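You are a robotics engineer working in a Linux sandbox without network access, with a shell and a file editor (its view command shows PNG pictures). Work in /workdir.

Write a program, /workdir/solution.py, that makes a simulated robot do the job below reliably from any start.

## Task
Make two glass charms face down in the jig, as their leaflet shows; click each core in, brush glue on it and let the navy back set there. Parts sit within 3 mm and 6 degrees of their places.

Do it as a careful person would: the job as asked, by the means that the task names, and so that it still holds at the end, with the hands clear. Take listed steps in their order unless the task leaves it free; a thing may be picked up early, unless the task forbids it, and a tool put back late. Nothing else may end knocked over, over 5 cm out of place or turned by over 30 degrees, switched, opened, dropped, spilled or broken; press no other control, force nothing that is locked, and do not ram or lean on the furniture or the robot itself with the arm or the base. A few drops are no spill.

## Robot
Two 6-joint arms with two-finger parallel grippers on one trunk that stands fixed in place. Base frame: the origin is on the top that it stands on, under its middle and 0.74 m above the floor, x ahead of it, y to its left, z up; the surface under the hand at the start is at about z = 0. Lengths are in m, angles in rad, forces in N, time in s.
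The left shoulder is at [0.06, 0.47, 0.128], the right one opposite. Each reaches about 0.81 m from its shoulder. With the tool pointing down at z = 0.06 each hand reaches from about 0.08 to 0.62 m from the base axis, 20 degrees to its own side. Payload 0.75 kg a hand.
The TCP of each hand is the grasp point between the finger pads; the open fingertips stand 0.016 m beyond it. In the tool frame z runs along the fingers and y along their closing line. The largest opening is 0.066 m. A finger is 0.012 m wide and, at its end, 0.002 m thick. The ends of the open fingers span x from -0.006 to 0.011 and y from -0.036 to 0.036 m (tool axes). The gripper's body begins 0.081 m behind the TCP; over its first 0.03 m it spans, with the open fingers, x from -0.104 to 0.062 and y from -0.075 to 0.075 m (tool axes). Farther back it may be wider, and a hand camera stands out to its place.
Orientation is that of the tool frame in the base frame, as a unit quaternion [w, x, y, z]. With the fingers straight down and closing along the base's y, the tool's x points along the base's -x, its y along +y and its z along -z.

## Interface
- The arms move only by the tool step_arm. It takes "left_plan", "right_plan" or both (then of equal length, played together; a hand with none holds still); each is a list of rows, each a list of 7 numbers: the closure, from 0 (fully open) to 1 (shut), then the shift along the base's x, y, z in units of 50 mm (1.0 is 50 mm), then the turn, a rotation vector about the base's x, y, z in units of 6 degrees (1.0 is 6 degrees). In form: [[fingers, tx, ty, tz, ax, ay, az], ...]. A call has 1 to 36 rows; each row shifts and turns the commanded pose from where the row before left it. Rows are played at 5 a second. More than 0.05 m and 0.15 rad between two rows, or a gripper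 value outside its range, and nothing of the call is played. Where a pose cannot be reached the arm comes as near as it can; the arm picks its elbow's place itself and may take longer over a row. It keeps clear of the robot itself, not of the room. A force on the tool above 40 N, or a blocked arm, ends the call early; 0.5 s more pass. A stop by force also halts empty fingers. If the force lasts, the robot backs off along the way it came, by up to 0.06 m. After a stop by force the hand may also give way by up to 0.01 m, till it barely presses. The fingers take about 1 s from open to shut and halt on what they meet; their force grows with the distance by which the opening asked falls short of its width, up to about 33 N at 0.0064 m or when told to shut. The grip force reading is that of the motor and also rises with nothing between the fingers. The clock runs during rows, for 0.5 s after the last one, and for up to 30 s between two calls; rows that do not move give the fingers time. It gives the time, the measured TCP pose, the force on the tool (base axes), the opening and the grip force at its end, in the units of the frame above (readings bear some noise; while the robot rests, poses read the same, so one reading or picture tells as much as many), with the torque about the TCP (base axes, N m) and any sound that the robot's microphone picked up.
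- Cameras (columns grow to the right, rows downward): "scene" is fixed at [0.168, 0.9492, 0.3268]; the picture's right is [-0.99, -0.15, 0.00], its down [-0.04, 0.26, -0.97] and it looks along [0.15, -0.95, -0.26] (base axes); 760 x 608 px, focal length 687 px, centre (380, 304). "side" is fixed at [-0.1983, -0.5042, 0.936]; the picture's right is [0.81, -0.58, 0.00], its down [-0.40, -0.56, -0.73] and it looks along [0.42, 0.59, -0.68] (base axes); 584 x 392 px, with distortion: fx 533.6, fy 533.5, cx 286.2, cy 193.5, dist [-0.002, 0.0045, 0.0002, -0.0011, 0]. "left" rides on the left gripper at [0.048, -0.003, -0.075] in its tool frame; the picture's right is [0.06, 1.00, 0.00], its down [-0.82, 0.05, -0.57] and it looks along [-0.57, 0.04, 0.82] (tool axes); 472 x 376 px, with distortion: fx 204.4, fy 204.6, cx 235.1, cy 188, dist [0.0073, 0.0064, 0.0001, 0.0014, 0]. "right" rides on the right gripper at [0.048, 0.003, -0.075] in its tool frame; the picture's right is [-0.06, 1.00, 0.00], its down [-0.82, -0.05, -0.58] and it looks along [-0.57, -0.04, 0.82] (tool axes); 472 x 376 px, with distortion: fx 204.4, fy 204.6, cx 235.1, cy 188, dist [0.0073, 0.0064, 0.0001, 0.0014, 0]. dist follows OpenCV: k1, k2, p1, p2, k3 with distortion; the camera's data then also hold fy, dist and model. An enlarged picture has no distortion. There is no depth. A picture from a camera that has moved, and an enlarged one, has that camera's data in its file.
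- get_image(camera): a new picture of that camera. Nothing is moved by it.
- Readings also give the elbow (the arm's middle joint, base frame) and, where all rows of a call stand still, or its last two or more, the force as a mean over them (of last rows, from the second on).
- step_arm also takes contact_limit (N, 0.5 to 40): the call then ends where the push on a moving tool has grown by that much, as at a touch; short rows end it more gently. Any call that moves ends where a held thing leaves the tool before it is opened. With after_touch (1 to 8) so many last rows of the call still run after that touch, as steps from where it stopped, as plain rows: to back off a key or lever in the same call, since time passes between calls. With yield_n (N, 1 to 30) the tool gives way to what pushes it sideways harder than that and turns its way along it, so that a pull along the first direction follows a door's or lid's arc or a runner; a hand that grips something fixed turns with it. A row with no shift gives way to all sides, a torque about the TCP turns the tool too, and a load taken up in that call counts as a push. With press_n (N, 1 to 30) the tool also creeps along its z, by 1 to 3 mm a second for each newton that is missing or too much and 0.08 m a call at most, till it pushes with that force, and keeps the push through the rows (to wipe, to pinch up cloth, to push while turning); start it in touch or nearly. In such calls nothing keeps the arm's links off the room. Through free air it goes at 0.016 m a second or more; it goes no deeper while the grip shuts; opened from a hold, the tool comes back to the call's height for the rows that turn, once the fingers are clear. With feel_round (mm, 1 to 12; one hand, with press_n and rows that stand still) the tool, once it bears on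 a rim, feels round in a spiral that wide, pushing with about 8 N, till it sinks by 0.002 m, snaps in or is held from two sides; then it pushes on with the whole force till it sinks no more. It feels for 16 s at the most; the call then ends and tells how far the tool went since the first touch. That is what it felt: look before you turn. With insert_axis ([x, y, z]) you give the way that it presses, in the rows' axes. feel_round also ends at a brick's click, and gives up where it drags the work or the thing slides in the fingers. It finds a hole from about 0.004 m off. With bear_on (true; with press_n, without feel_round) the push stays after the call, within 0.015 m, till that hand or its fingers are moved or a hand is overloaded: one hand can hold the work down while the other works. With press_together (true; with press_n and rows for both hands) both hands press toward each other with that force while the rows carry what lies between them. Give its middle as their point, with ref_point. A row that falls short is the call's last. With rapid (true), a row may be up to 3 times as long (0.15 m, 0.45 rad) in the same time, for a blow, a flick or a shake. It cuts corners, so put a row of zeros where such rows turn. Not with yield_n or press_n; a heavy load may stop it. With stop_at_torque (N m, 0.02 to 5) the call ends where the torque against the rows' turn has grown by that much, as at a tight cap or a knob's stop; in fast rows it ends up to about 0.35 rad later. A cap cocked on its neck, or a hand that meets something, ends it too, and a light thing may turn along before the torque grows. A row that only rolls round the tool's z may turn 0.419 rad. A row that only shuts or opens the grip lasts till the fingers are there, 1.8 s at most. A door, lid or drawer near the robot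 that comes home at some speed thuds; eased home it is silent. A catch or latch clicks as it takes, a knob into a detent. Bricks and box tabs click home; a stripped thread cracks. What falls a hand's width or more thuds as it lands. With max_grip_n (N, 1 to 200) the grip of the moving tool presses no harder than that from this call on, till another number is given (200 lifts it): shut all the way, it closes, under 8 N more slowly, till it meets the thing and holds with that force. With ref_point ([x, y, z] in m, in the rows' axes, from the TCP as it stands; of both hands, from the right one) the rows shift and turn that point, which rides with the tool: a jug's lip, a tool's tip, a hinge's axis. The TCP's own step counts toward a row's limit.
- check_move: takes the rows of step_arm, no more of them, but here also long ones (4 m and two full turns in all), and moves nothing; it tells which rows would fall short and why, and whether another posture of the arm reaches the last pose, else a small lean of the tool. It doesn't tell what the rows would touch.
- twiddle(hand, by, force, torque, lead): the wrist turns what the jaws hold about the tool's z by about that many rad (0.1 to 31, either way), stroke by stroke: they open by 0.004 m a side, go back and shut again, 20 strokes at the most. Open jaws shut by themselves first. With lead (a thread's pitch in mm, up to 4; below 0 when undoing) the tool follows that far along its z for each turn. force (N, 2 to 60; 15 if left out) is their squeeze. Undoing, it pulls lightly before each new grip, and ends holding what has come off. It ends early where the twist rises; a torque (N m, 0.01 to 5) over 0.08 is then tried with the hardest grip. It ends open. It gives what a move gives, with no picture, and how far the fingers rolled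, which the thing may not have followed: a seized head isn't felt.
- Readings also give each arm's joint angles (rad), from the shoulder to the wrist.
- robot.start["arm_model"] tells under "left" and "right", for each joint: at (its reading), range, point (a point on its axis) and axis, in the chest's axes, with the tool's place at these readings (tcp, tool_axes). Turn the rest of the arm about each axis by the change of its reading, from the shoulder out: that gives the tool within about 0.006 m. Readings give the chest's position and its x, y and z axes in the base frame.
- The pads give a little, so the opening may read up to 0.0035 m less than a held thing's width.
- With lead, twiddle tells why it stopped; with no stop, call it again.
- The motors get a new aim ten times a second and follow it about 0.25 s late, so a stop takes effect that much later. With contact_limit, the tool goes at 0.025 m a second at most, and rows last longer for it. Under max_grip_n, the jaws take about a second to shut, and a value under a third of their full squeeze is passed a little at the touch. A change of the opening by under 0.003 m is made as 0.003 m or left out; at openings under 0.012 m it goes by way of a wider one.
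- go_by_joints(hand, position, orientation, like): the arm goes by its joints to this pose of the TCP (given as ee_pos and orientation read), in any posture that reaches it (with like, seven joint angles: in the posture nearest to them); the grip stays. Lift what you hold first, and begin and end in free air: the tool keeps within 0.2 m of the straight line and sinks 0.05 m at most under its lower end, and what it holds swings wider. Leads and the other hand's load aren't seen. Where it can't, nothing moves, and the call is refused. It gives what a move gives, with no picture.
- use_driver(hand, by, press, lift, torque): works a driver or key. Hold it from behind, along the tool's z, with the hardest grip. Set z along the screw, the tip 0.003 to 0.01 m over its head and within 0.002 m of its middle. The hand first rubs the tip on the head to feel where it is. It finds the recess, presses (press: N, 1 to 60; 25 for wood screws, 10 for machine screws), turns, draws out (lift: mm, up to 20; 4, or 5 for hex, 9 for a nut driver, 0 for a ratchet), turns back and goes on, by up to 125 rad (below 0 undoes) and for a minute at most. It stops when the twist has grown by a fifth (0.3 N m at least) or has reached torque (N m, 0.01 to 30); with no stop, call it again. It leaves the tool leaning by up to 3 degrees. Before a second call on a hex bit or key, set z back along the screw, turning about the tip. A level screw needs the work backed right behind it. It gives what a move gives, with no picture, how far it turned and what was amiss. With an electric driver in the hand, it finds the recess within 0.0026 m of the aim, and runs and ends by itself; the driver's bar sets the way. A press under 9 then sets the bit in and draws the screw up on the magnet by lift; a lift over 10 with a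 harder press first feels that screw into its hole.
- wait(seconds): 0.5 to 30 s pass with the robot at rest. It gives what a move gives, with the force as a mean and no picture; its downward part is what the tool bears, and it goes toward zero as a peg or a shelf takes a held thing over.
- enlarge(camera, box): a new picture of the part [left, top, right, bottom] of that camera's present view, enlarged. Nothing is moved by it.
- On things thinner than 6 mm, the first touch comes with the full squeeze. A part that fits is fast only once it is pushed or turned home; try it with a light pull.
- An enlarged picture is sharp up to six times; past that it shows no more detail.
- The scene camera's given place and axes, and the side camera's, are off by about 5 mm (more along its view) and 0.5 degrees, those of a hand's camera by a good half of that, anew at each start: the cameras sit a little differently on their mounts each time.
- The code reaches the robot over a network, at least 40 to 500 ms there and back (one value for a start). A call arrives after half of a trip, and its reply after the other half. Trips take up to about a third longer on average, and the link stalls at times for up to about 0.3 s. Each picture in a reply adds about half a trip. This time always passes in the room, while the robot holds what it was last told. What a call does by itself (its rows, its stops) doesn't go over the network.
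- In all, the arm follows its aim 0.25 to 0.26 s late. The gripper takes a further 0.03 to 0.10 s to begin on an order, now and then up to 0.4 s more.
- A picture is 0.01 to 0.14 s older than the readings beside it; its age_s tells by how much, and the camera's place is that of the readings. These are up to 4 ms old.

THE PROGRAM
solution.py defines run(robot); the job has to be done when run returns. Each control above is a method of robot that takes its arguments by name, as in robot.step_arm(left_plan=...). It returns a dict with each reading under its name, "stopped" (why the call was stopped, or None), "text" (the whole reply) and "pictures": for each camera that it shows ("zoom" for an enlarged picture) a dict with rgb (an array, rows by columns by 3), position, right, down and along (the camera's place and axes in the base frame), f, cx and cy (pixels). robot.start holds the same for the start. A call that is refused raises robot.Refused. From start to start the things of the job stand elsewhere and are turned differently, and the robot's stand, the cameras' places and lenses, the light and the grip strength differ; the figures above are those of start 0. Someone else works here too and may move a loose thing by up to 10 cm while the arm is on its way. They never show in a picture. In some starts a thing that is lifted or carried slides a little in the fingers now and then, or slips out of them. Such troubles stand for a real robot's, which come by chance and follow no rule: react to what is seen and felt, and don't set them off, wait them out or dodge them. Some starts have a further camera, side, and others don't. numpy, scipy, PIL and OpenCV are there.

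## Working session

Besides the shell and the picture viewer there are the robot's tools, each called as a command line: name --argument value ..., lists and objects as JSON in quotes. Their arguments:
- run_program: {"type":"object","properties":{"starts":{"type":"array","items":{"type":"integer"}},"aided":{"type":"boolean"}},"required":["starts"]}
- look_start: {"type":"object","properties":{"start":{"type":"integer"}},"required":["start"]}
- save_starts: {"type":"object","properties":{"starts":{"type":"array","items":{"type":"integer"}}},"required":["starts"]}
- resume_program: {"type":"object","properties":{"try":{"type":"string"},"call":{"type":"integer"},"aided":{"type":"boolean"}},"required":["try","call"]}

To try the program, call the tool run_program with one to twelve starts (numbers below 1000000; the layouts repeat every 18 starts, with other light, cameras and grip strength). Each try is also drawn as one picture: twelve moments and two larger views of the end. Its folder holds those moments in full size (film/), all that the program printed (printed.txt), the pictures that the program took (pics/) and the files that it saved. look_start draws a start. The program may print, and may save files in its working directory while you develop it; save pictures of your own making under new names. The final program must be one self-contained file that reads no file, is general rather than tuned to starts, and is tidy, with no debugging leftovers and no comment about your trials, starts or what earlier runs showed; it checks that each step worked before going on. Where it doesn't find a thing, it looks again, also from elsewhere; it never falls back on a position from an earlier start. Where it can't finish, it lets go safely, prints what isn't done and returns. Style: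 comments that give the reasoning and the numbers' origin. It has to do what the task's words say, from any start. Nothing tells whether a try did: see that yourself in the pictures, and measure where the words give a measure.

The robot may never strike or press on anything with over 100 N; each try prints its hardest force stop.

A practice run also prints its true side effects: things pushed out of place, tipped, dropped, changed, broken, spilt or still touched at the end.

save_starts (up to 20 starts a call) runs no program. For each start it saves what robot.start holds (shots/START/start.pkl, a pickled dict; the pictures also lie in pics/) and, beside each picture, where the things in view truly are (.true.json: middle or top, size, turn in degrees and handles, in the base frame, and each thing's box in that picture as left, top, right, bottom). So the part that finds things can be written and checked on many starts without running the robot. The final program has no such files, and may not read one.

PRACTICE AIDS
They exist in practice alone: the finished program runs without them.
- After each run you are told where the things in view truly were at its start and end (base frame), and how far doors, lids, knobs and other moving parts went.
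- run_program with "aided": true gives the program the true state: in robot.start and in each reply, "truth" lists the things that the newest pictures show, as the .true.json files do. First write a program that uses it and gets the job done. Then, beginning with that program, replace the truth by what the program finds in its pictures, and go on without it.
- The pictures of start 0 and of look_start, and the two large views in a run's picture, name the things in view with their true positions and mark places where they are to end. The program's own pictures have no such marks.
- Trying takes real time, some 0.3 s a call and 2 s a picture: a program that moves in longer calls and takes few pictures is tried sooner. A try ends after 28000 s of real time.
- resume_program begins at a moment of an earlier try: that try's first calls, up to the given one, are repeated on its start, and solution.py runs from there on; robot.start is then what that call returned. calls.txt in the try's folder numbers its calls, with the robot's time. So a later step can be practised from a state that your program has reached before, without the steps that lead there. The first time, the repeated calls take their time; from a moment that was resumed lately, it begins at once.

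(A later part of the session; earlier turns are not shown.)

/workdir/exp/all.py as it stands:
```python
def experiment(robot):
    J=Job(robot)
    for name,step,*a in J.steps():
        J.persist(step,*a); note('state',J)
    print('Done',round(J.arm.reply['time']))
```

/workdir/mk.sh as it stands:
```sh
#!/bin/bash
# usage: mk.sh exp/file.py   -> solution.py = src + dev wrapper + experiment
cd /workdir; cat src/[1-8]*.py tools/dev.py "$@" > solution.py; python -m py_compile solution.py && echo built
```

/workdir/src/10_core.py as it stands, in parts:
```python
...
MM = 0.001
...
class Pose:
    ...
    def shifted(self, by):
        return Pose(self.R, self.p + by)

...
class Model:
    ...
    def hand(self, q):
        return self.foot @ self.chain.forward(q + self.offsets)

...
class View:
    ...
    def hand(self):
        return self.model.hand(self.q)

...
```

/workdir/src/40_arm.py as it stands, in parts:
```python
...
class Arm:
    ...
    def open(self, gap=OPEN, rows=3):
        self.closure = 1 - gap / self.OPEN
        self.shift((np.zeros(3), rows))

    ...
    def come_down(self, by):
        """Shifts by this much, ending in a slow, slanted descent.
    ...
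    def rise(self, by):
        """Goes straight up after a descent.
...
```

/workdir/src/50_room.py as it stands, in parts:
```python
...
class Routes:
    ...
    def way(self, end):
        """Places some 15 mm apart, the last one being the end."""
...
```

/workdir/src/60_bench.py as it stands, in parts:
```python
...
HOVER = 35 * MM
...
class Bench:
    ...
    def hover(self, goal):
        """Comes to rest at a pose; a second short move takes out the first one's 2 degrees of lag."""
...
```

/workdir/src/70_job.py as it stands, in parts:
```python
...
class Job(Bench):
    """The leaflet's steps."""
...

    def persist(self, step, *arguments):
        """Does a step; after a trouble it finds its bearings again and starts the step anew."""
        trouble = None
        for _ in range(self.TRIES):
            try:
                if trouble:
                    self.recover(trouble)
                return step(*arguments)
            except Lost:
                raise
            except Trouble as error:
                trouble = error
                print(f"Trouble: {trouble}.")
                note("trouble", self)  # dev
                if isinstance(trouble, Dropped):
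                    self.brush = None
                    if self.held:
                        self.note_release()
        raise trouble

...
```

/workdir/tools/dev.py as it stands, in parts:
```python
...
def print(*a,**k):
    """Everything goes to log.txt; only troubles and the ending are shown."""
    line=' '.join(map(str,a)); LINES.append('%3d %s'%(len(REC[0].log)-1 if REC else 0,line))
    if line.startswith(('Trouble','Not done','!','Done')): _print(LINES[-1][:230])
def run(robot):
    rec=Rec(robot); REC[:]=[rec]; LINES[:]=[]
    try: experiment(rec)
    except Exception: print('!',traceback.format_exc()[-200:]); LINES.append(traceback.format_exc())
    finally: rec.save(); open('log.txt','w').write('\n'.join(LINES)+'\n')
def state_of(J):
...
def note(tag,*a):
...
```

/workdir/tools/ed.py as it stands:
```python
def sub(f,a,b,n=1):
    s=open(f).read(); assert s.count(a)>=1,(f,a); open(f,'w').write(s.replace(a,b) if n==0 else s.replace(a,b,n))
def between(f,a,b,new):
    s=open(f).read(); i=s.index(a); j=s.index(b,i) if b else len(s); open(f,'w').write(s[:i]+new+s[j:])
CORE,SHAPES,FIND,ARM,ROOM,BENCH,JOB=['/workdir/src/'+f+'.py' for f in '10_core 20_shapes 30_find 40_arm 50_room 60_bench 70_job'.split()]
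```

```bash
cd /workdir && cat src/20_shapes.py src/30_find.py
```

```text
# ---------------------------------------------------------------- shapes
# Lengths are measured from pictures of the things, in mm.

LIGHTER = np.ones(3)

# A finger's inner face in the tool frame, y counted outward from half the opening: a point
# 25 mm up its back, the two corners of its tip, and a point 25 mm up its front.
FINGER = np.array([[13.4, 13.0, -10.1], [8.6, -0.1, 14.9], [-1.35, -0.1, 15.05], [-10.25, 2.3, -9.95]]) * MM
FINGER_END = 1.8 * MM    # thickness of the tip
PAD_CORNER, PAD_WIDTH = np.array([9.3, 0, 15.8]) * MM, 11 * MM    # the corner on the camera's side
FINGERTIPS = PAD_CORNER - PAD_WIDTH / 2 * X                       # the middle of their ends

NEST_Y = 40 * MM         # the nests' middles along the jig
NEST_TOP = 20 * MM
BOARD_TOP = 8 * MM
BOARD_BORDER, TABLE_BORDER = 4.6 * MM, 6.6 * MM     # the wood round a board's mat and round the grey top


def finger_corners(side, gap):
    return (FINGER + Y * gap / 2) * [1, side, 1]


def grip_point(lean, height):
    """The middle of the pads at this height over their lowest corner, in the tool frame."""
    back = min(height / max(np.sin(abs(lean)), 1e-6), PAD_WIDTH) / 2
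    up = (height - back * np.sin(abs(lean))) / np.cos(lean)
    return PAD_CORNER - [back if lean >= 0 else PAD_WIDTH - back, 0, up]


def finger_points(gap):
    """Points on the fingers' last 25 mm, in the tool frame."""
    half = gap / 2 / MM
    rings = [(15.8, -1.7, 9.5, 2), (11, -3.5, 10, 4.2), (5, -5.5, 11, 7), (-10, -10.5, 13.5, 13)]
    return np.array([(x, side * (half + y), z) for z, front, back, thick in rings for side in (-1, 1)
                     for x in np.linspace(front, back, 4) for y in (0, thick)]) * MM


# The gripper's body, with the motor's box and the camera (the robot's description and pictures).
BODY_POINTS = np.array([(x, y, z) for x in np.linspace(-115, 65, 10) for y in np.linspace(-75, 75, 9)
                        for z in (-81, -135)] + [(x, y, z) for x in (-20, 28) for y, z in (
                            (-105, -115), (-60, -45), (0, -45), (60, -45), (105, -115))]) * MM


def finger_outline(gap):
    edges = []
    for side in (-1, 1):
        back, near, far, front = finger_corners(side, gap)
        edges += [segment(near + side * FINGER_END * Y, back, X, LIGHTER, 16),
                  segment(near, far, -side * Y, LIGHTER, 12),
                  segment(far, front, -side * Y, LIGHTER, 16)]
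    return sum(edges[1:], edges[0])


def jig_outline(eye, empty=True):
    """The jig's edges that turn away from the eye: there no wall or shadow lies beside them."""
    edges = []
    for side in (-1, 1):
        nest = Pose(p=side * NEST_Y * Y)
        rim = circle(29.8 * MM, 19.5 * MM, -LIGHTER, 90).placed(nest)
        edges.append(rim[rim.facing(eye) < -0.05])
        if empty:
            hole = circle(16.35 * MM, 20.4 * MM, LIGHTER, 60).placed(nest)
            edges.append(hole[hole.facing(eye) > 0.05])
    corners = np.array([[1, 1, 1], [-1, 1, 1], [-1, -1, 1], [1, -1, 1]]) * [39.9, 79.9, 11.0] * MM
    for a, b in zip(corners, np.roll(corners, -1, 0)):
        edge = segment(a, b, np.cross(unit(b - a), Z), [-0.1, 0.5, 0.8], 24)   # brown to grey
        passing = edge.points + (eye - edge.points) * (NEST_TOP - a[2]) / (eye[2] - a[2])
        clear = np.hypot(passing[:, 0], np.abs(passing[:, 1]) - NEST_Y) > 32 * MM
        edges.append(edge[clear & (edge.facing(eye) < -0.03)])
    return sum(edges[1:], edges[0])


def board_outline(eye):
    """Where a board's green mat meets its wooden border."""
    corners = np.array([[1, 1, 1], [-1, 1, 1], [-1, -1, 1], [1, -1, 1]]) * [103, 65.3, 8] * MM
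    edges = [segment(a, b, np.cross(unit(b - a), Z), [1, 0.6, 0.3], 20)
             for a, b in zip(corners, np.roll(corners, -1, 0))]
    return sum(edges[1:], edges[0])


def ledge_outline(border):
    """Where the redder border of a board or of the table begins, to both sides of a disc."""
    left, right = (segment(np.array([border, side * 22 * MM, 0]), np.array([border, side * 42 * MM, 0]), -X, [1, 0, -1], 20)
                   for side in (-1, 1))
    return lambda eye: left + right


BEZEL_RADIUS, BEZEL_HEIGHT, BEZEL_MOUTH, BEZEL_LIP = np.array([21.5, 7.8, 20.12, 17.2]) * MM
TAB_TOP = 7.3 * MM
PINS = 24.3 * MM * spokes(8)[1::2]     # around each nest; they leave a bezel 0.8 mm of play


def passing(points, eye, z):
    """How far from the z axis the lines of sight to these points cross the height z."""
    at = points + (eye - points) * (z - points[:, 2:]) / (eye[2] - points[:, 2:])
    return np.hypot(at[:, 0], at[:, 1])


def rim_outline(eye):
    """Both edges of a bezel's top. Polished brass is bright or dark as the light falls."""
    return circle(BEZEL_RADIUS, BEZEL_HEIGHT, 0, 96) + circle(BEZEL_MOUTH, BEZEL_HEIGHT, 0, 96)


class Part:
    """A kind of round part. Its frame is in the middle of its wall's foot.

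    `seat` is the frame's height over the nest when the part is in place, and `stand` its place
    on the left board; the right board is the mirror image. `to_brass` is the change of colour
    from its face to the bezel around it.
    """
    dome, contrast = 0.0, 0.2
    force = 4                 # a card buckles under a hard grip

    def __init__(self, name, radius, height, seat, stand=(0, 0, 0), to_brass=0):
        self.name, self.radius, self.height, self.seat = name, radius * MM, height * MM, seat * MM
        self.stand, self.face = np.array(stand) * MM, circle(self.radius, self.height, to_brass, 96)
        self.points = self.radius * spokes(24) + self.height * Z

    def place(self, side):
        return self.stand * [1, side, 1]

    def outline(self, eye):
        """The far half of the top edge and the near half of the foot."""
        top, foot = circle(self.radius, self.height, 0), circle(self.radius, 0, 0)
        return top[top.facing(eye) < 0] + foot[foot.facing(eye) > 0]

    def in_bezel(self, pose):
        """Its outline in a bezel's frame, less what the bezel's wall hides."""
        face = self.face.placed(pose)
        return lambda eye: face[(face.points[:, 2] > BEZEL_HEIGHT)
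                                | (passing(face.points, eye, BEZEL_HEIGHT) < BEZEL_MOUTH - 0.3 * MM)]


class Bezel(Part):
    """The brass ring. Its x axis runs along its tab."""
    force = 12

    def __init__(self):
        super().__init__("bezel", BEZEL_RADIUS / MM, BEZEL_HEIGHT / MM, 0)
        tab = np.array([(27, 0), (33, -5), (33, 5), (38, -4), (38, 4), (40.5, 0)]) * MM
        self.points = np.vstack([self.points, np.c_[tab, [TAB_TOP] * len(tab)]])

    def outline(self, eye):
        foot, lip = circle(BEZEL_RADIUS, 0, 0), circle(BEZEL_LIP, 1.2 * MM, 0)
        return (rim_outline(eye) + foot[passing(foot.points, eye, BEZEL_HEIGHT) > BEZEL_RADIUS + 0.5 * MM]
                + lip[passing(lip.points, eye, BEZEL_HEIGHT) < BEZEL_MOUTH - 0.5 * MM])


class Glass(Part):
    """Clear but for a pale ring at its rim; its dome hangs under its frame."""
    dome, contrast = 5 * MM, 0.06

    def __init__(self):
        super().__init__("glass", 19.2, 2, 1.3, (-75, 35, 19), (0.1, -0.2, -1))
        self.face += circle(18.1 * MM, self.height, (0, 0.4, 1), 96)

    def outline(self, eye):
        return super().outline(eye) + circle(18.1 * MM, self.height, 0)


BEZEL, GLASS = Bezel(), Glass()
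PICTURE = Part("picture", 19.1, 1, 3.5, (5, -35, 18), (-0.3, -0.6, -1))
CORE = Part("core", 19, 3, 6, (5, 35, 18), (-1, -1, -0.6))      # it sinks by 1 mm when it clicks
BACK = Part("back", 19, 1, 8, (77, -35, 18))
DISCS = [GLASS, PICTURE, CORE, BACK]

# The brush and its holder share a frame while it stands there: on the table under their middle.
BRUSH_ON_BOARD = Pose(p=np.array([71, -35, 0]) * MM)
SAMPLE_ON_BOARD = Pose(p=np.array([74, 38, 0]) * MM)     # a finished charm, at the same place on the left
BRUSH_GRIP = 70 * MM
BRUSH_RADIUS, BRUSH_TIP, BRUSH_TOP, HOLDER_RADIUS, HOLDER_TOP = np.array([8, 14, 122, 17, 44]) * MM


def flanks(eye, low, high):
    """The two straight edges of an upright cylinder or cone; its ends are (radius, height)."""
    angle, half = np.arctan2(eye[1], eye[0]), np.arccos(low[0] / np.hypot(eye[0], eye[1]))
    left, right = (segment(low[0] * out + low[1] * Z, high[0] * out + high[1] * Z, out, 0, 24)
                   for out in (turn(Z * (angle + half)) @ X, turn(Z * (angle - half)) @ X))
    return left + right


def band(eye, radius, z, change):
    """The near half of a ring at which an upright cylinder changes colour, going up."""
    ring = circle(radius, z, change, 48)
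    ring = ring[ring.facing(eye) > 0.3]
    return Outline(ring.points, ring.along, Z, change)


def holder_outline(eye):
    foot, top = circle(HOLDER_RADIUS, 8 * MM, [-0.2, 1, 0.8]), circle(HOLDER_RADIUS, HOLDER_TOP, 0)
    sight = unit((top.points - eye)[:, :2])
    beside_brush = np.abs(sight[:, 0] * eye[1] - sight[:, 1] * eye[0]) > BRUSH_RADIUS + 1.5 * MM
    return (foot[foot.facing(eye) > 0] + top[beside_brush | (top.facing(eye) > 0)]
            + flanks(eye, (HOLDER_RADIUS, 8 * MM), (HOLDER_RADIUS, HOLDER_TOP)))


def standing_brush_outline(eye):
    """The blue handle with its pale label."""
    return (flanks(eye, (8.1 * MM, HOLDER_TOP), (8.1 * MM, BRUSH_TOP))
            + band(eye, 8.15 * MM, 62.1 * MM, [1, 0.6, 0.3]))


def held_brush_outline(eye):
    """Below the fingers: the label's end, the blue handle, the golden ferrule and the grey bristles."""
    bristles, ferrule, neck, shoulder, label = np.array(
        [[3.35, 18.2], [3.45, 25.1], [4.5, 38.1], [7.95, 41.5], [8.05, 62.1]]) * MM
    return (flanks(eye, bristles, ferrule) + flanks(eye, ferrule, neck) + flanks(eye, shoulder, label)
            + band(eye, *ferrule, [0.2, 0, -1]) + band(eye, *neck, [-1, -0.3, 0.7]) + band(eye, *label, [1, 0.6, 0.3]))


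# ---------------------------------------------------------------- finding things

# Tones (see `tones`) against the grey table's.
GREY, BROWN, CORK, GREEN = (0, 0, 0), (-0.5, 0.25, 0.15), (0, 0.25, 0.4), (-0.4, -0.2, 0.15)
WHITE, WOOD, BEECH, BRASS = (0.6, 0, 0), (0.1, 0.15, 0.3), (0.1, 0.25, 0.45), (-0.4, 0.2, 0.5)
DISC_TONES = {GLASS: (-0.35, 0, 0.15), PICTURE: WHITE, CORE: (0.45, 0.07, 0.27), BACK: (-0.15, 0, -0.03)}
# And those of the top layer in a bezel, against the nest's cork.
TONES_IN_BEZEL = {GLASS: (-0.25, -0.18, -0.4), PICTURE: (0.7, -0.24, -0.41), CORE: (0.6, -0.18, -0.21),
                  BACK: (-0.2, -0.24, -0.49)}


def tones(rgb):
    """Log brightness, redness and yellowness: light and colour cast only add to these."""
    r, g, b = np.moveaxis(np.log(np.asarray(rgb, np.float32) + 8), -1, 0)
    return np.stack([(r + g + b) / 3, r - g, g - b], -1)


class Map:
    """What the views show of the level plane at height z, seen from straight above."""

    def __init__(self, views, z, low, high, step):
        self.low, self.step = np.array(low[:2], float), step
        xs, ys = (np.arange(a, b, step) for a, b in zip(low[:2], high[:2]))
        self.points = np.stack(np.meshgrid(xs, ys, [z], indexing="ij"), -1)[:, :, 0]
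        total, weights = 0, 0
        for view in views:
            camera = view.camera
            uv, ray = view.pixels(camera, self.points), camera.p - self.points
            free = view.free(uv) & (ray @ camera.R[:, 2] < 0)
            if not free.any():
                continue
            seen = tones(view.sample(uv))
            # Near and steep views show the plane best.
            weight = free * (ray[..., 2] ** 3 / (ray ** 2).sum(-1) ** 2) ** 4
            seen[..., 0] -= np.median(seen[free][:, 0])   # each picture has its own exposure
            total, weights = total + seen * weight[..., None], weights + weight
        weights = weights + np.zeros(self.points.shape[:2])
        self.seen = weights > 0
        self.tones = (total / np.maximum(weights, 1e-30)[..., None] + np.zeros(3)).astype(np.float32)
        if self.seen.any():
            self.tones[~self.seen] = np.median(self.tones[self.seen], 0)

    def match(self, drawing, radius, yaws, where=True):
        """The pose at which a drawing fits best, and their correlation there."""
        half = int(radius / self.step) + 1
        line = np.arange(-half, half + 1) * self.step
        grid = np.stack(np.meshgrid(line, line, [0], indexing="ij"), -1)[:, :, 0]
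        # Shadows change the brightness, so the colours count more.
        weights = np.float32([0.4, 1, 1])
        image = cv2.copyMakeBorder(self.tones * weights, *[half] * 4, cv2.BORDER_REPLICATE)
        best = (None, -1)
        for yaw in yaws:
            local = grid @ turn(Z * yaw) / MM
            drawn = np.full(grid.shape, np.nan, np.float32)
            for area, tone in drawing(local[..., 0], local[..., 1]):
                drawn[area] = tone
            mask = np.isfinite(drawn[..., 0]).astype(np.float32)
            drawn = np.nan_to_num(drawn - np.nanmean(drawn, (0, 1))) * weights
            sums = cv2.filter2D(np.dstack([image, (image ** 2).sum(-1)]), -1, mask)
            # A small floor under the variance keeps blank stretches from matching by chance.
            variance = sums[..., 3] - (sums[..., :3] ** 2).sum(-1) / mask.sum() + 0.002 * mask.sum()
            product = sum(cv2.filter2D(image[..., c], -1, drawn[..., c]) for c in range(3))
            score = (product / np.sqrt(variance * (drawn ** 2).sum()))[half:-half, half:-half]
            score = np.where(where & self.seen, score, -1)
            at = np.unravel_index(score.argmax(), score.shape)
            if score[at] > best[1]:
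                best = (flat(*self.points[at][:2], 0, yaw), score[at])
        return best

    def rings(self, radius):
        """For each place, the share of a circle around it along which an edge runs."""
        slopes = np.gradient(self.tones * np.float32([0.6, 1, 1]), self.step / MM, axis=(0, 1))
        # Squared as complex numbers, slopes that rise and fall across the same line are alike.
        edges = ((slopes[0] + 1j * slopes[1]) ** 2).sum(-1)
        edges *= cv2.erode(self.seen.astype(np.uint8), np.ones((3, 3))) / (np.abs(edges) + 0.03 ** 2)
        half = int((radius + 2 * MM) / self.step)
        line = np.arange(-half, half + 1) * self.step
        around = line[:, None] + 1j * line
        ring = np.exp(-0.5 * ((np.abs(around) - radius) / (0.7 * MM)) ** 2)
        kernel = ring * np.exp(2j * np.angle(around)) / ring.sum()
        return sum(cv2.filter2D(part(edges).astype(np.float32), -1, part(kernel).astype(np.float32),
                                borderType=cv2.BORDER_CONSTANT) for part in (np.real, np.imag))


def jig_drawing(x, y):
    nest = np.hypot(x, np.abs(y) - NEST_Y / MM)
    return [((np.abs(x) < 50) & (np.abs(y) < 80), GREY), ((np.abs(x) < 40) & (np.abs(y) < 80), BROWN),
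            ((nest > 16.5) & (nest < 30), CORK)]


def board_drawing(side, lying):
    """A board (side 1: the left one) with those of its discs that still lie on it."""
    def drawing(x, y):
        areas = [((np.abs(x) < 113) & (np.abs(y) < 76), GREY), ((np.abs(x) < 107.5) & (np.abs(y) < 70), WOOD),
                 ((np.abs(x) < 102) & (np.abs(y) < 64.5), GREEN),
                 (np.hypot(x - 74, y - side * 38) < 30, np.nan)]      # the sample, or the brush
        for disc, tone in DISC_TONES.items():
            place = disc.place(side) / MM
            away = np.hypot(x - place[0], y - place[1])
            areas += [(away < 24, np.nan)] + [(away < 17, tone)] * (disc in lying)
        return areas
    return drawing


def bezel_drawing(x, y):
    away = np.hypot(x, y)
    return [(away < 28, GREY), ((away > 17.25) & (away < 21.5), BRASS)]


def leaflet_drawing(x, y):
    """The foot of the leaflet, which is 0.42 m wide and leans away."""
    return [((np.abs(x) < 16) & (np.abs(y) < 200), GREY), ((x > 0) & (x < 16) & (np.abs(y) < 200), WHITE)]


def table_edge_drawing(x, y):
    """The top and its border, to both sides of where a disc may lie."""
    beside = (np.abs(y) > 25) & (np.abs(y) < 55) & (x > 2)
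    return [(beside & (x < 22), GREY), (beside & (x < TABLE_BORDER / MM), BEECH)]


def tones_at(view, points):
    """The tones at these points, and which of them the view shows."""
    uv = view.pixels(view.camera, points)
    return tones(view.sample(uv.reshape(-1, uv.shape[-2], 2))).reshape(points.shape), view.free(uv)


def find_tab(views, bezel):
    """The bezel's pose with x along its dark brown tab, and how clearly the tab stands out."""
    # Points down the middle of the stem and the head, and how far beside them the tab ends.
    reach, half = np.array([[23.5, 26, 28.5, 31, 34, 35, 38], [4, 4.5, 5, 5, 7, 7.5, 6.5]]) * MM
    local = np.stack([np.stack([reach, k * half + j * MM, 0 * reach + TAB_TOP], 1)
                      for k, j in ((-1, 0), (0, -1), (0, 1), (1, 0))])
    points = np.stack([bezel @ Pose(turn(Z * a * DEG)) @ local for a in range(360)])
    total, count = 0, 0
    for view in views:
        seen, free = tones_at(view, points)
        # The table and the jig are lighter than the tab, and the mat is greener.
        pale, free = seen @ [1, -1.5, 0], free.all(1)
        # It differs from both sides; the edge of a shadow or a board differs from one only.
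        contrast = np.minimum(pale[:, 0], pale[:, 3]) - pale[:, 1:3].mean(1)
        total, count = total + (contrast.clip(0, 0.6) * free).sum(1), count + free.sum(1)
    score = gaussian_filter1d(total / np.maximum(count, 4), 2, mode="wrap")
    return bezel @ Pose(turn(Z * score.argmax() * DEG)), score.max()


def read_print(view, back):
    """The light and dark of a back's flower print, on rings about its middle."""
    seen, free = tones_at(view, back @ (np.arange(5, 17)[:, None, None] * MM * spokes(360) + BACK.height * Z))
    rings = seen[..., 0] - gaussian_filter1d(seen[..., 0], 20, mode="wrap")    # less the shadows
    rings = gaussian_filter1d(rings * free, 1.5, mode="wrap")
    return rings / (np.linalg.norm(rings) + 1e-9)


def find_print(view, back, known):
    """The back's pose turned so that its print matches a known one, and their correlation."""
    score = np.fft.irfft((np.fft.rfft(read_print(view, back)) * np.fft.rfft(known).conj()).sum(0))
    return back @ Pose(turn(Z * score.argmax() * DEG)), score.max()


def features(view, pose, height):
    radii = np.array([12, 14, 16, 17.3, 18.55])[:, None, None] * MM
    seen, free = tones_at(view, pose @ (radii * spokes(90) + height * Z))
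    seen = seen[:, free.all(0)]
    grain = np.abs(np.diff(seen[:3, :, 0], axis=1)).mean()
    step = np.median(np.linalg.norm(seen[4] - seen[3], axis=1))
    return np.median(seen[1:3, :, 2]), np.median(seen[4, :, 2]), grain, step


def fit_in_bezel(view, disc, bezel):
    """A disc's pose in or on a bezel, or None if it isn't there."""
    seat = Pose(p=disc.seat * Z)
    fit = Fit([view], disc.in_bezel(seat), bezel, spread(0.6 + (disc is BACK), 0, 0))
    note("fits", fit)  # dev
    pose, support, seated = fit.pose @ seat, fit.support, fit.support
    # Up to 6 mm off the middle it hangs with one edge on the rim; farther off it lies level across that.
    rise = max(BEZEL_HEIGHT + disc.dome / 3 - disc.seat, 0)
    for off, lift, slope, doubt in ((1.8, 0.5, 0.5, 0.4), (4, 0.8, 0.8, 1), (7.5, 1, 0, 1.3), (14, 1, 0, 2.5)):
        for high in spokes(12 if support < 0.9 or off < 2 else 0):
            hung = Pose(turn(np.cross(high, Z) * slope * rise / disc.radius), seat.p + lift * rise * Z + off * MM * high)
            fit = Fit([view], disc.in_bezel(hung), bezel, spread(doubt, 0.3, 0))
            if fit.support > max(support, seated + 0.05):
                pose, support = fit.pose @ hung, fit.support
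    print("   in bezel", round(seated, 2), round(support, 2))  # dev
    if disc is not GLASS:
        # The discs are all of a size, so it takes the colour to tell one from the one under it.
        face, cork = (np.median(seen[free], 0) for seen, free in (
            tones_at(view, pose @ (np.array([6, 9, 12])[:, None, None] * MM * spokes(30) + disc.height * Z)),
            tones_at(view, bezel @ (np.array([25, 27])[:, None, None] * MM * spokes(60)))))
        own, under = (np.linalg.norm((face - cork - TONES_IN_BEZEL[d]) * [0.3, 1, 1])
                      for d in (disc, DISCS[DISCS.index(disc) - 1]))
        if under < own:
            return None
    # An empty bezel has rings that give the glass's outline a support of up to 0.55.
    return pose if support > 0.62 else None


def fit_resting(views, part, place):
    """The best fit of a part near a place, be it level or leaning on something."""
    # The table, a board, the jig's base, and its nests or a pedestal.
    levels = np.array([0, 8, 12, 19]) * MM
    guesses = [flat(*place[:2], level + part.dome * (level < 19 * MM)) for level in levels]
    guesses += [Pose(turn(axis * tilt), (*place[:2], level + part.radius * np.sin(tilt) + part.dome / 3))
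                for tilt in (13 * DEG, 26 * DEG) for level in levels[:3] for axis in spokes(8)]
    best = None
    for guess in guesses:
        fit = Fit(views, part.outline, guess, spread(3, 1.5, 2.5))
        if best is None or fit.support > best.support:
            best = fit
        if best.support > 0.88:
            break
    return Fit(views, part.outline, best.pose, spread(1, 1.5, 2))
```

```bash
cd /workdir && cat > /tmp/e.py <<'EOF'
from ed import *
sub(JOB,'''    def persist(self, step, *arguments):''','''    def carry_out(self):
        steps = self.steps()
        try:
            while steps:
                self.persist(*steps[0][1:])
                steps.pop(0)
                note("state", self)  # dev
            print("Done: both charms are made.")
        except Trouble as trouble:
            print(f"Not done, because {trouble}: {', '.join(step[0] for step in steps)}.")
            self.give_up()

    def give_up(self):
        """Puts what is held back where it came from, and gets the hand out of the way."""
        arm = self.arm
        try:
            if self.brush:
                self.persist(self.return_brush)
            elif self.held:
                self.hover(self.taken_at.shifted(HOVER * Z))
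                arm.come_down(self.taken_at.p + 1 * MM * Z - arm.hand.p)
        except Trouble as trouble:
            print(f"What is held can't be put back: {trouble}.")
        for move in (lambda: arm.open(min(arm.gap + 8 * MM, arm.OPEN), 1), lambda: arm.rise(0.1)):
            try:
                move()
            except Trouble as trouble:
                print(f"On leaving, {trouble}.")

    def persist(self, step, *arguments):''')
open('/workdir/src/80_run.py','w').write('''

def run(robot):
    Job(robot).carry_out()
''')
open('/workdir/exp/all.py','w').write('''def experiment(robot):
    J=Job(robot); J.carry_out(); print('! time',round(J.arm.reply['time']))
''')
EOF
PYTHONPATH=tools python /tmp/e.py && ./mk.sh exp/all.py
```

```text
built
```

run_program --starts '[1,4,6,7,10,11,12,16]' --aided true

```text
start 1: the program ran to its end; ended at 1341 s after 441 calls; force stops 0; side effects: none; picture: runs/047_start1/film.png
truly, at the start (base frame, m): brass bezel middle [0.409, 0.14, 0.004], turned -16.0 degrees; glass cabochon middle [0.272, 0.449, 0.018], turned -118.0 degrees; picture disc middle [0.31, 0.35, 0.019], turned -118.0 degrees; navy card back middle [0.374, 0.316, 0.019], turned -118.0 degrees; brass bezel middle [0.167, -0.104, 0.004], turned -29.0 degrees; glass cabochon middle [0.283, -0.077, 0.018], turned -89.0 degrees; picture disc middle [0.361, -0.005, 0.019], turned -89.0 degrees; navy card back middle [0.433, -0.004, 0.019], turned -89.0 degrees; inked core middle [0.343, 0.411, 0.02], turned -118.0 degrees; inked core middle [0.363, -0.075, 0.02], turned -89.0 degrees; album page middle [0.375, -0.463, 0.017], turned -90.0 degrees; album page middle [0.375, -0.551, 0.017], turned -90.0 degrees; album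 front cover middle [0.375, -0.375, 0.018], turned -90.0 degrees; album leaflet middle [0.559, -0.375, 0.133], turned -90.0 degrees; page board middle [0.375, -0.375, 0.008], turned -90.0 degrees; left layer board middle [0.322, 0.383, 0.009], turned -118.0 degrees
truly, at the end (base frame, m): brass bezel middle [0.294, 0.2, 0.024], turned -90.0 degrees; glass cabochon middle [0.285, 0.2, 0.02], turned -94.0 degrees; picture disc middle [0.285, 0.2, 0.024], turned -95.0 degrees; navy card back middle [0.285, 0.201, 0.028], turned -91.0 degrees; brass bezel middle [0.295, 0.12, 0.024], turned -90.0 degrees; glass cabochon middle [0.285, 0.12, 0.02], turned -89.0 degrees; picture disc middle [0.285, 0.12, 0.024], turned -90.0 degrees; navy card back middle [0.286, 0.122, 0.028], turned -90.0 degrees; inked core middle [0.285, 0.2, 0.026], turned -91.0 degrees; inked core middle [0.285, 0.12, 0.026], turned -89.0 degrees; album page middle [0.375, -0.463, 0.017], turned -90.0 degrees; album page middle [0.375, -0.551, 0.017], turned -90.0 degrees; album front cover middle [0.375, -0.375, 0.018], turned -90.0 degrees; album leaflet middle [0.559, -0.375, 0.133], turned -90.0 degrees; page board middle [0.375, -0.375, 0.008], turned -90.0 degrees; nut board middle [0.245, -0.525, 0.004], turned -90.0 degrees
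168 Trouble: the held thing has left the fingers.
441 Done: both charms are made.
441 ! time 1248

start 4: the program ran to its end; ended at 1381 s after 489 calls; force stops 0; side effects: none; picture: runs/047_start4/film.png
truly, at the start (base frame, m): brass bezel middle [0.219, 0.258, 0.006], turned 138.0 degrees; glass cabochon middle [0.237, 0.388, 0.018], turned -72.0 degrees; picture disc middle [0.335, 0.345, 0.019], turned -72.0 degrees; navy card back middle [0.403, 0.367, 0.019], turned -72.0 degrees; brass bezel middle [0.441, 0.119, 0.004], turned -45.0 degrees; glass cabochon middle [0.311, -0.063, 0.018], turned -89.0 degrees; picture disc middle [0.39, 0.009, 0.019], turned -89.0 degrees; navy card back middle [0.462, 0.01, 0.019], turned -89.0 degrees; inked core middle [0.314, 0.412, 0.02], turned -72.0 degrees; inked core middle [0.391, -0.061, 0.02], turned -89.0 degrees; album page middle [0.425, -0.463, 0.017], turned -90.0 degrees; album page middle [0.425, -0.551, 0.017], turned -90.0 degrees; album front cover middle [0.425, -0.375, 0.018], turned -90.0 degrees; page board middle [0.425, -0.375, 0.008], turned -90.0 degrees; nut board middle [0.295, -0.525, 0.004], turned -90.0 degrees; album back cover middle [0.285, -0.375, 0.012], turned -90.0 degrees
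truly, at the end (base frame, m): brass bezel middle [0.344, 0.2, 0.024], turned -89.0 degrees; glass cabochon middle [0.335, 0.2, 0.02], turned -89.0 degrees; picture disc middle [0.335, 0.199, 0.024], turned -89.0 degrees; navy card back middle [0.334, 0.2, 0.028], turned -89.0 degrees; brass bezel middle [0.345, 0.119, 0.024], turned -91.0 degrees; glass cabochon middle [0.335, 0.119, 0.02], turned -91.0 degrees; picture disc middle [0.335, 0.119, 0.024], turned -91.0 degrees; navy card back middle [0.334, 0.121, 0.028], turned -90.0 degrees; inked core middle [0.335, 0.199, 0.026], turned -89.0 degrees; inked core middle [0.335, 0.119, 0.026], turned -88.0 degrees; album page middle [0.425, -0.463, 0.017], turned -90.0 degrees; album page middle [0.425, -0.551, 0.017], turned -90.0 degrees; album front cover middle [0.425, -0.375, 0.018], turned -90.0 degrees; page board middle [0.425, -0.375, 0.008], turned -90.0 degrees; nut board middle [0.295, -0.525, 0.004], turned -90.0 degrees; album back cover middle [0.285, -0.375, 0.012], turned -90.0 degrees
402 Trouble: the right back didn't lie right.
405 Trouble: the right back isn't in the bezel.
487 Not done, because the right back is nowhere to be seen: laying the right back, letting the glue set.
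489 ! time 1380

start 6: the program ran to its end; ended at 169 s after 72 calls; force stops 0; side effects: none; picture: runs/047_start6/film.png
truly, at the start (base frame, m): brass bezel middle [0.405, 0.185, 0.004], turned -65.0 degrees; glass cabochon middle [0.187, 0.374, 0.018], turned -88.0 degrees; picture disc middle [0.269, 0.307, 0.019], turned -88.0 degrees; navy card back middle [0.341, 0.309, 0.019], turned -88.0 degrees; brass bezel middle [0.379, -0.065, 0.008], turned -175.0 degrees; glass cabochon middle [0.18, -0.086, 0.018], turned -80.0 degrees; picture disc middle [0.247, -0.004, 0.019], turned -80.0 degrees; navy card back middle [0.318, 0.009, 0.019], turned -80.0 degrees; inked core middle [0.267, 0.377, 0.02], turned -88.0 degrees; inked core middle [0.259, -0.073, 0.02], turned -80.0 degrees; album page middle [0.375, -0.463, 0.017], turned -90.0 degrees; album page middle [0.375, -0.551, 0.017], turned -90.0 degrees; album front cover middle [0.375, -0.375, 0.018], turned -90.0 degrees; album leaflet middle [0.559, -0.375, 0.133], turned -90.0 degrees; page board middle [0.375, -0.375, 0.008], turned -90.0 degrees; nut board middle [0.245, -0.525, 0.004], turned -90.0 degrees
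truly, at the end (base frame, m): brass bezel middle [0.295, 0.2, 0.024], turned -90.0 degrees; glass cabochon middle [0.187, 0.374, 0.018], turned -88.0 degrees; picture disc middle [0.269, 0.307, 0.019], turned -88.0 degrees; navy card back middle [0.341, 0.309, 0.019], turned -88.0 degrees; brass bezel middle [0.379, -0.065, 0.008], turned -175.0 degrees; glass cabochon middle [0.18, -0.086, 0.018], turned -80.0 degrees; picture disc middle [0.247, -0.004, 0.019], turned -80.0 degrees; navy card back middle [0.318, 0.009, 0.019], turned -80.0 degrees; inked core middle [0.267, 0.377, 0.02], turned -88.0 degrees; inked core middle [0.259, -0.073, 0.02], turned -80.0 degrees; brush glue middle [0.323, -0.062, 0.068], turned -80.0 degrees; album page middle [0.375, -0.463, 0.017], turned -90.0 degrees; right layer board middle [0.248, -0.039, 0.022], turned -80.0 degrees; album page middle [0.375, -0.551, 0.017], turned -90.0 degrees; album front cover middle [0.375, -0.375, 0.018], turned -90.0 degrees; album page middle [0.375, -0.199, 0.017], turned -90.0 degrees
 70 Not done, because the right bezel can't be reached: laying the right bezel, laying the left glass, laying the right glass, laying the left picture, laying the right picture, laying the left core, clicking the left core in, lay
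 72 ! time 169

start 7: the program ran to its end; ended at 668 s after 304 calls; force stops 0; side effects: none; picture: runs/047_start7/film.png
truly, at the start (base frame, m): brass bezel middle [0.403, 0.253, 0.004], turned -39.0 degrees; glass cabochon middle [0.202, 0.436, 0.018], turned -87.0 degrees; picture disc middle [0.285, 0.37, 0.019], turned -87.0 degrees; navy card back middle [0.357, 0.373, 0.019], turned -87.0 degrees; brass bezel middle [0.284, -0.033, 0.012], turned 48.0 degrees; glass cabochon middle [0.194, -0.042, 0.018], turned -109.0 degrees; picture disc middle [0.292, -0.002, 0.019], turned -109.0 degrees; navy card back middle [0.361, -0.026, 0.019], turned -109.0 degrees; inked core middle [0.282, 0.44, 0.02], turned -87.0 degrees; inked core middle [0.27, -0.068, 0.02], turned -109.0 degrees; brush glue middle [0.331, -0.089, 0.068], turned -109.0 degrees; right layer board middle [0.276, -0.034, 0.022], turned -109.0 degrees; sample charm middle [0.355, 0.443, 0.014], turned -87.0 degrees; left layer board middle [0.278, 0.405, 0.009], turned -87.0 degrees; spine strap middle [0.235, -0.199, 0.021], turned -90.0 degrees; album page middle [0.375, -0.199, 0.017], turned -90.0 degrees
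truly, at the end (base frame, m): brass bezel middle [0.295, 0.2, 0.024], turned -93.0 degrees; glass cabochon middle [0.286, 0.2, 0.02], turned -90.0 degrees; picture disc middle [0.285, 0.37, 0.019], turned -87.0 degrees; navy card back middle [0.357, 0.373, 0.019], turned -87.0 degrees; brass bezel middle [0.295, 0.12, 0.024], turned -89.0 degrees; glass cabochon middle [0.285, 0.122, 0.023], turned -91.0 degrees; picture disc middle [0.278, 0.014, 0.016], turned -104.0 degrees; navy card back middle [0.358, -0.023, 0.019], turned -109.0 degrees; inked core middle [0.282, 0.44, 0.02], turned -87.0 degrees; inked core middle [0.263, -0.067, 0.02], turned -97.0 degrees; album front cover middle [0.375, -0.375, 0.018], turned -90.0 degrees; album page middle [0.375, -0.463, 0.017], turned -90.0 degrees; page board middle [0.375, -0.375, 0.008], turned -90.0 degrees; album page middle [0.375, -0.287, 0.017], turned -90.0 degrees; album back cover middle [0.235, -0.375, 0.012], turned -90.0 degrees; left layer board middle [0.278, 0.405, 0.009], turned -87.0 degrees
189 Trouble: the right glass didn't lie right.
192 Trouble: the right glass isn't in the bezel.
302 Not done, because the right glass is nowhere to be seen: laying the right glass, laying the left picture, laying the right picture, laying the left core, clicking the left core in, laying the right core, clicking the right cor
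304 ! time 668

start 10: the program ran to its end; ended at 1429 s after 495 calls; force stops 0; side effects: none; picture: runs/047_start10/film.png
truly, at the start (base frame, m): brass bezel middle [0.408, 0.092, 0.004], turned -137.0 degrees; glass cabochon middle [0.212, 0.45, 0.018], turned -88.0 degrees; picture disc middle [0.294, 0.383, 0.019], turned -88.0 degrees; navy card back middle [0.366, 0.385, 0.019], turned -88.0 degrees; brass bezel middle [0.144, 0.102, 0.004], turned 92.0 degrees; glass cabochon middle [0.25, -0.08, 0.018], turned -90.0 degrees; picture disc middle [0.33, -0.01, 0.019], turned -90.0 degrees; navy card back middle [0.402, -0.01, 0.019], turned -90.0 degrees; inked core middle [0.292, 0.453, 0.02], turned -88.0 degrees; inked core middle [0.33, -0.08, 0.02], turned -90.0 degrees; album page middle [0.375, -0.463, 0.017], turned -90.0 degrees; album page middle [0.375, -0.551, 0.017], turned -90.0 degrees; album front cover middle [0.375, -0.375, 0.018], turned -90.0 degrees; album leaflet middle [0.559, -0.375, 0.133], turned -90.0 degrees; page board middle [0.375, -0.375, 0.008], turned -90.0 degrees; nut board middle [0.245, -0.525, 0.004], turned -90.0 degrees
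truly, at the end (base frame, m): brass bezel middle [0.294, 0.12, 0.024], turned -90.0 degrees; glass cabochon middle [0.285, 0.199, 0.02], turned -85.0 degrees; picture disc middle [0.285, 0.199, 0.024], turned -89.0 degrees; navy card back middle [0.285, 0.2, 0.028], turned -89.0 degrees; brass bezel middle [0.294, 0.199, 0.024], turned -92.0 degrees; glass cabochon middle [0.284, 0.12, 0.02], turned -89.0 degrees; picture disc middle [0.284, 0.119, 0.024], turned -92.0 degrees; navy card back middle [0.286, 0.121, 0.029], turned -91.0 degrees; inked core middle [0.285, 0.199, 0.026], turned -91.0 degrees; inked core middle [0.285, 0.119, 0.026], turned -85.0 degrees; album page middle [0.375, -0.463, 0.017], turned -90.0 degrees; album page middle [0.375, -0.551, 0.017], turned -90.0 degrees; album front cover middle [0.375, -0.375, 0.018], turned -90.0 degrees; album leaflet middle [0.559, -0.375, 0.133], turned -90.0 degrees; page board middle [0.375, -0.375, 0.008], turned -90.0 degrees; nut board middle [0.245, -0.525, 0.004], turned -90.0 degrees
112 Trouble: the right bezel lies askew.
127 Trouble: the held thing has left the fingers.
131 Trouble: the right bezel isn't down between the pins.
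354 Trouble: the right core didn't lie right.
495 Done: both charms are made.
495 ! time 1336

start 11: the program ran to its end; ended at 1138 s after 414 calls; force stops 0; side effects: none; picture: runs/047_start11/film.png
truly, at the start (base frame, m): brass bezel middle [0.248, 0.277, 0.004], turned -47.0 degrees; glass cabochon middle [0.247, 0.465, 0.018], turned -100.0 degrees; picture disc middle [0.313, 0.382, 0.019], turned -100.0 degrees; navy card back middle [0.383, 0.369, 0.019], turned -100.0 degrees; brass bezel middle [0.385, 0.131, 0.004], turned 32.0 degrees; glass cabochon middle [0.241, -0.089, 0.018], turned -90.0 degrees; picture disc middle [0.321, -0.02, 0.019], turned -90.0 degrees; navy card back middle [0.393, -0.02, 0.019], turned -90.0 degrees; inked core middle [0.325, 0.451, 0.02], turned -100.0 degrees; inked core middle [0.321, -0.09, 0.02], turned -90.0 degrees; album page middle [0.375, -0.463, 0.017], turned -90.0 degrees; album page middle [0.375, -0.551, 0.017], turned -90.0 degrees; album front cover middle [0.375, -0.375, 0.018], turned -90.0 degrees; album leaflet middle [0.559, -0.375, 0.133], turned -90.0 degrees; page board middle [0.375, -0.375, 0.008], turned -90.0 degrees; nut board middle [0.245, -0.525, 0.004], turned -90.0 degrees
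truly, at the end (base frame, m): brass bezel middle [0.294, 0.2, 0.024], turned -92.0 degrees; glass cabochon middle [0.285, 0.201, 0.02], turned -92.0 degrees; picture disc middle [0.285, 0.201, 0.024], turned -143.0 degrees; navy card back middle [0.285, 0.2, 0.028], turned -90.0 degrees; brass bezel middle [0.295, 0.12, 0.024], turned -94.0 degrees; glass cabochon middle [0.285, 0.121, 0.02], turned -90.0 degrees; picture disc middle [0.285, 0.121, 0.024], turned -90.0 degrees; navy card back middle [0.285, 0.122, 0.028], turned -89.0 degrees; inked core middle [0.285, 0.2, 0.026], turned -91.0 degrees; inked core middle [0.285, 0.121, 0.026], turned -88.0 degrees; album page middle [0.375, -0.463, 0.017], turned -90.0 degrees; album page middle [0.375, -0.551, 0.017], turned -90.0 degrees; album front cover middle [0.375, -0.375, 0.018], turned -90.0 degrees; album leaflet middle [0.559, -0.375, 0.133], turned -90.0 degrees; page board middle [0.375, -0.375, 0.008], turned -90.0 degrees; nut board middle [0.245, -0.525, 0.004], turned -90.0 degrees
152 Trouble: the held thing has left the fingers.
156 Trouble: the left picture isn't in the bezel.
278 Trouble: the right core didn't lie right.
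414 Done: both charms are made.
414 ! time 1046

start 12: the program ran to its end; ended at 1128 s after 377 calls; force stops 0; side effects: none; picture: runs/047_start12/film.png
truly, at the start (base frame, m): brass bezel middle [0.375, 0.475, 0.004], turned 80.0 degrees; glass cabochon middle [0.253, 0.374, 0.018], turned -84.0 degrees; picture disc middle [0.34, 0.313, 0.019], turned -84.0 degrees; navy card back middle [0.412, 0.321, 0.019], turned -84.0 degrees; brass bezel middle [0.152, -0.032, 0.004], turned 145.0 degrees; glass cabochon middle [0.253, -0.093, 0.018], turned -91.0 degrees; picture disc middle [0.334, -0.024, 0.019], turned -91.0 degrees; navy card back middle [0.406, -0.024, 0.019], turned -91.0 degrees; inked core middle [0.333, 0.383, 0.02], turned -84.0 degrees; inked core middle [0.333, -0.094, 0.02], turned -91.0 degrees; album page middle [0.375, -0.463, 0.017], turned -90.0 degrees; album page middle [0.375, -0.551, 0.017], turned -90.0 degrees; album front cover middle [0.375, -0.375, 0.018], turned -90.0 degrees; album leaflet middle [0.559, -0.375, 0.133], turned -90.0 degrees; page board middle [0.375, -0.375, 0.008], turned -90.0 degrees; nut board middle [0.245, -0.525, 0.004], turned -90.0 degrees
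truly, at the end (base frame, m): brass bezel middle [0.294, 0.2, 0.024], turned -93.0 degrees; glass cabochon middle [0.285, 0.201, 0.02], turned -92.0 degrees; picture disc middle [0.284, 0.201, 0.024], turned -92.0 degrees; navy card back middle [0.284, 0.202, 0.028], turned -90.0 degrees; brass bezel middle [0.294, 0.121, 0.024], turned -90.0 degrees; glass cabochon middle [0.285, 0.121, 0.02], turned -90.0 degrees; picture disc middle [0.285, 0.121, 0.024], turned -83.0 degrees; navy card back middle [0.285, 0.122, 0.028], turned -90.0 degrees; inked core middle [0.285, 0.201, 0.026], turned -92.0 degrees; inked core middle [0.285, 0.121, 0.026], turned -89.0 degrees; album page middle [0.375, -0.463, 0.017], turned -90.0 degrees; album page middle [0.375, -0.551, 0.017], turned -90.0 degrees; album front cover middle [0.375, -0.375, 0.018], turned -90.0 degrees; album leaflet middle [0.559, -0.375, 0.133], turned -90.0 degrees; page board middle [0.375, -0.375, 0.008], turned -90.0 degrees; nut board middle [0.245, -0.525, 0.004], turned -90.0 degrees
377 Done: both charms are made.
377 ! time 1036

start 16: the program ran to its end; ended at 205 s after 92 calls; force stops 0; side effects: none; picture: runs/047_start16/film.png
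truly, at the start (base frame, m): brass bezel middle [0.233, 0.377, 0.012], turned 33.0 degrees; glass cabochon middle [0.208, 0.458, 0.018], turned -102.0 degrees; picture disc middle [0.272, 0.373, 0.019], turned -102.0 degrees; navy card back middle [0.343, 0.359, 0.019], turned -102.0 degrees; brass bezel middle [0.392, 0.03, 0.009], turned -95.0 degrees; glass cabochon middle [0.25, -0.094, 0.018], turned -87.0 degrees; picture disc middle [0.327, -0.021, 0.019], turned -87.0 degrees; navy card back middle [0.399, -0.017, 0.019], turned -87.0 degrees; inked core middle [0.287, 0.442, 0.02], turned -102.0 degrees; inked core middle [0.33, -0.091, 0.02], turned -87.0 degrees; album page middle [0.375, -0.463, 0.017], turned -90.0 degrees; album page middle [0.375, -0.551, 0.017], turned -90.0 degrees; album front cover middle [0.375, -0.375, 0.018], turned -90.0 degrees; album leaflet middle [0.559, -0.375, 0.133], turned -90.0 degrees; page board middle [0.375, -0.375, 0.008], turned -90.0 degrees; nut board middle [0.245, -0.525, 0.004], turned -90.0 degrees
truly, at the end (base frame, m): brass bezel middle [0.224, 0.401, 0.012], turned 25.0 degrees; glass cabochon middle [0.208, 0.458, 0.018], turned -102.0 degrees; picture disc middle [0.272, 0.373, 0.019], turned -102.0 degrees; navy card back middle [0.343, 0.359, 0.019], turned -102.0 degrees; brass bezel middle [0.392, 0.03, 0.009], turned -95.0 degrees; glass cabochon middle [0.25, -0.094, 0.018], turned -87.0 degrees; picture disc middle [0.327, -0.021, 0.019], turned -87.0 degrees; navy card back middle [0.399, -0.017, 0.019], turned -87.0 degrees; inked core middle [0.287, 0.442, 0.02], turned -102.0 degrees; inked core middle [0.33, -0.091, 0.02], turned -87.0 degrees; left layer board middle [0.275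, 0.409, 0.009], turned -102.0 degrees; sample charm middle [0.359, 0.427, 0.014], turned -102.0 degrees; album page middle [0.375, -0.463, 0.017], turned -90.0 degrees; album page middle [0.375, -0.551, 0.017], turned -90.0 degrees; album front cover middle [0.375, -0.375, 0.018], turned -90.0 degrees; album leaflet middle [0.559, -0.375, 0.133], turned -90.0 degrees
 86 Trouble: a place is out of reach.
 86 Trouble: a place is out of reach.
 86 Trouble: a place is out of reach.
 86 Trouble: a place is out of reach.
 86 Trouble: a place is out of reach.
 86 Trouble: a place is out of reach.
 86 Not done, because a place is out of reach: laying the left bezel, laying the right bezel, laying the left glass, laying the right glass, laying the left picture, laying the right picture, laying the left core, clicking the lef
 92 ! time 204
```

```bash
cd /workdir; echo == 4; awk '$1>=385 && $1<=412' runs/047_start4/log.txt | cut -c1-220; echo == 7; awk '$1>=60 && $1<=200' runs/047_start7/log.txt | cut -c1-220
```

```text
== 4
385    lay [-0.25 -0.15  0.79]
390    nest [0.31 0.08 0.21] 0.96 [-0.62  0.21] 0.79
390    in bezel 0.6 0.74
390   print 0.78
390    inspect tab 1 0 TRUE bra(344,120 y-91 t0 z28) gla(334,120 y-92 t0 z23) pic(334,120 y-92 t0 z24) nav(334,122 y-91 t0 z29) ink(334,120 y-89 t0 z28)
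390    disc at [-0.81  2.31  0.  ] 0
396   slide from [ 0.51 -0.45 -3.81] by [ 0.81 -2.31 -0.  ] 1
397    slid [-0.62  1.97 -0.  ] 0.8
398    slid [-0.52  1.77  0.1 ] 0.8
399    slid [-0.2   1.25  0.19] 0.9
400    slid [-0.1   1.06  0.21] 1.4
401    slid [ 0.1  -0.35  0.11] 1.0
402 Trouble: the right back didn't lie right.
405    nest [ 0.17 -0.    0.06] 0.9 [ 0.06 -1.16] 0.83
405    in bezel 0.62 0.73
405   print 0.09
405 Trouble: the right back isn't in the bezel.
409   examine back [335.71 120.94  24.78] 35 0.81 [0.05 0.09 0.31 0.24]
409   print 0.25
== 7
 61    lay [ 0.2   0.11 -0.25]
 66    inspect tab -3 0.92 TRUE bra(296,200 y-93 t0 z28)
 66    bezel at [ 0.97  0.06 -0.38] 0
 70   examine bezel [285.6  -40.82   7.4 ] 1 0.81 [0.29 0.98 0.03 0.44]
 70   pull 0.07 [-0.71  0.71  0.  ] lean 25
 77    at [ 2.17 -0.96 -4.51]
 78    at [ 0.38  1.32 -4.45]
 79    at [-0.66  0.   -4.42]
 80    at [-1.75  1.31 -3.96]
 81    at [ 0.07 -0.01 -0.43]
 82    at [-0.13  0.99  0.51]
 83    at [-0.39  0.56  0.63]
 84    at [0.09 0.08 0.64]
 85    at [0.33 0.24 0.27]
 86    at [ 0.16 -0.07  0.99]
 87    at [ 0.37 -0.97  0.4 ]
 88    at [0.42 0.61 0.84]
 88   pulled [0.42 0.61 0.84]
102 board 1 [-0.2   0.21  0.  ] 0
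102 board -1 [-2.74  2.6  -0.  ] 0
107   examine bezel [237.04   3.86   7.89] 0 0.96 [0.25 1.   0.02 0.52]
111 bezel -1 [ 0.09 -0.11 -0.14] 0.96 yaw 119 lean 0
117    pick [-0.96 -0.38 -0.3 ]
123    held [ 0.28 -0.11  0.08] 0.2 0.88
124   tab 2
129    lay [-0.19  0.24  0.25]
134    inspect tab 3 0.95 TRUE bra(295,121 y-88 t0 z28)
134    bezel at [ 0.62  0.25 -0.24] 0
138 glass 1 [-0.16 -0.77 -0.01] 0.85 yaw -18 lean -5
141    pick [-0.03 -0.45 -0.58]
147    held [-0.18  0.07  0.61] 2.0 0.78
147    nest [-0.21  0.02  0.39] 0.77 [1.1  0.17] 0.97
151    lay [ 0.52  0.   -0.13]
156    nest [0.08 0.18 0.32] 0.81 [0.95 0.15] 0.9
156    in bezel 0.95 0.95
156    inspect tab 0 0 TRUE bra(295,200 y-93 t0 z28) gla(286,200 y-90 t0 z23)
156    disc at [0.14 0.17 0.  ] 0
160 glass -1 [ 0.49 -1.35 -0.37] 0.93 yaw -77 lean 0
163    pick [ 0.46  0.44 -0.32]
169    held [-0.17 -0.04  0.77] 1.4 0.86
169    nest [0.31 0.16 0.23] 0.73 [0.42 0.33] 0.99
173    lay [-0.32 -0.39  0.43]
178    nest [-0.02  0.24  0.12] 0.96 [0.41 0.26] 0.87
178    in bezel 0.42 0.73
178    inspect tab 0 0 TRUE bra(295,121 y-87 t0 z28) gla(285,122 y-91 t11 z31)
178    disc at [-0.46  1.38  0.  ] 12
184   slide from [ 0.88 -1.38 -2.04] by [ 1.48 -4.42 -0.  ] 0
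185    slid [-1.24  3.94 -0.12] 0.2
186    slid [-0.12  1.54 -0.39] 0.1
187    slid [-0.11  0.95 -0.59] -0.0
188    slid [ 0.09  0.35 -0.8 ] -0.0
189 Trouble: the right glass didn't lie right.
192    nest [0.17 0.33 0.16] 0.96 [0.27 0.08] 0.84
192    in bezel 0.39 0.6
192 Trouble: the right glass isn't in the bezel.
196   examine glass [279.56 119.55  24.16] 12 0.87 [0.12 0.12 0.02 0.74]
```

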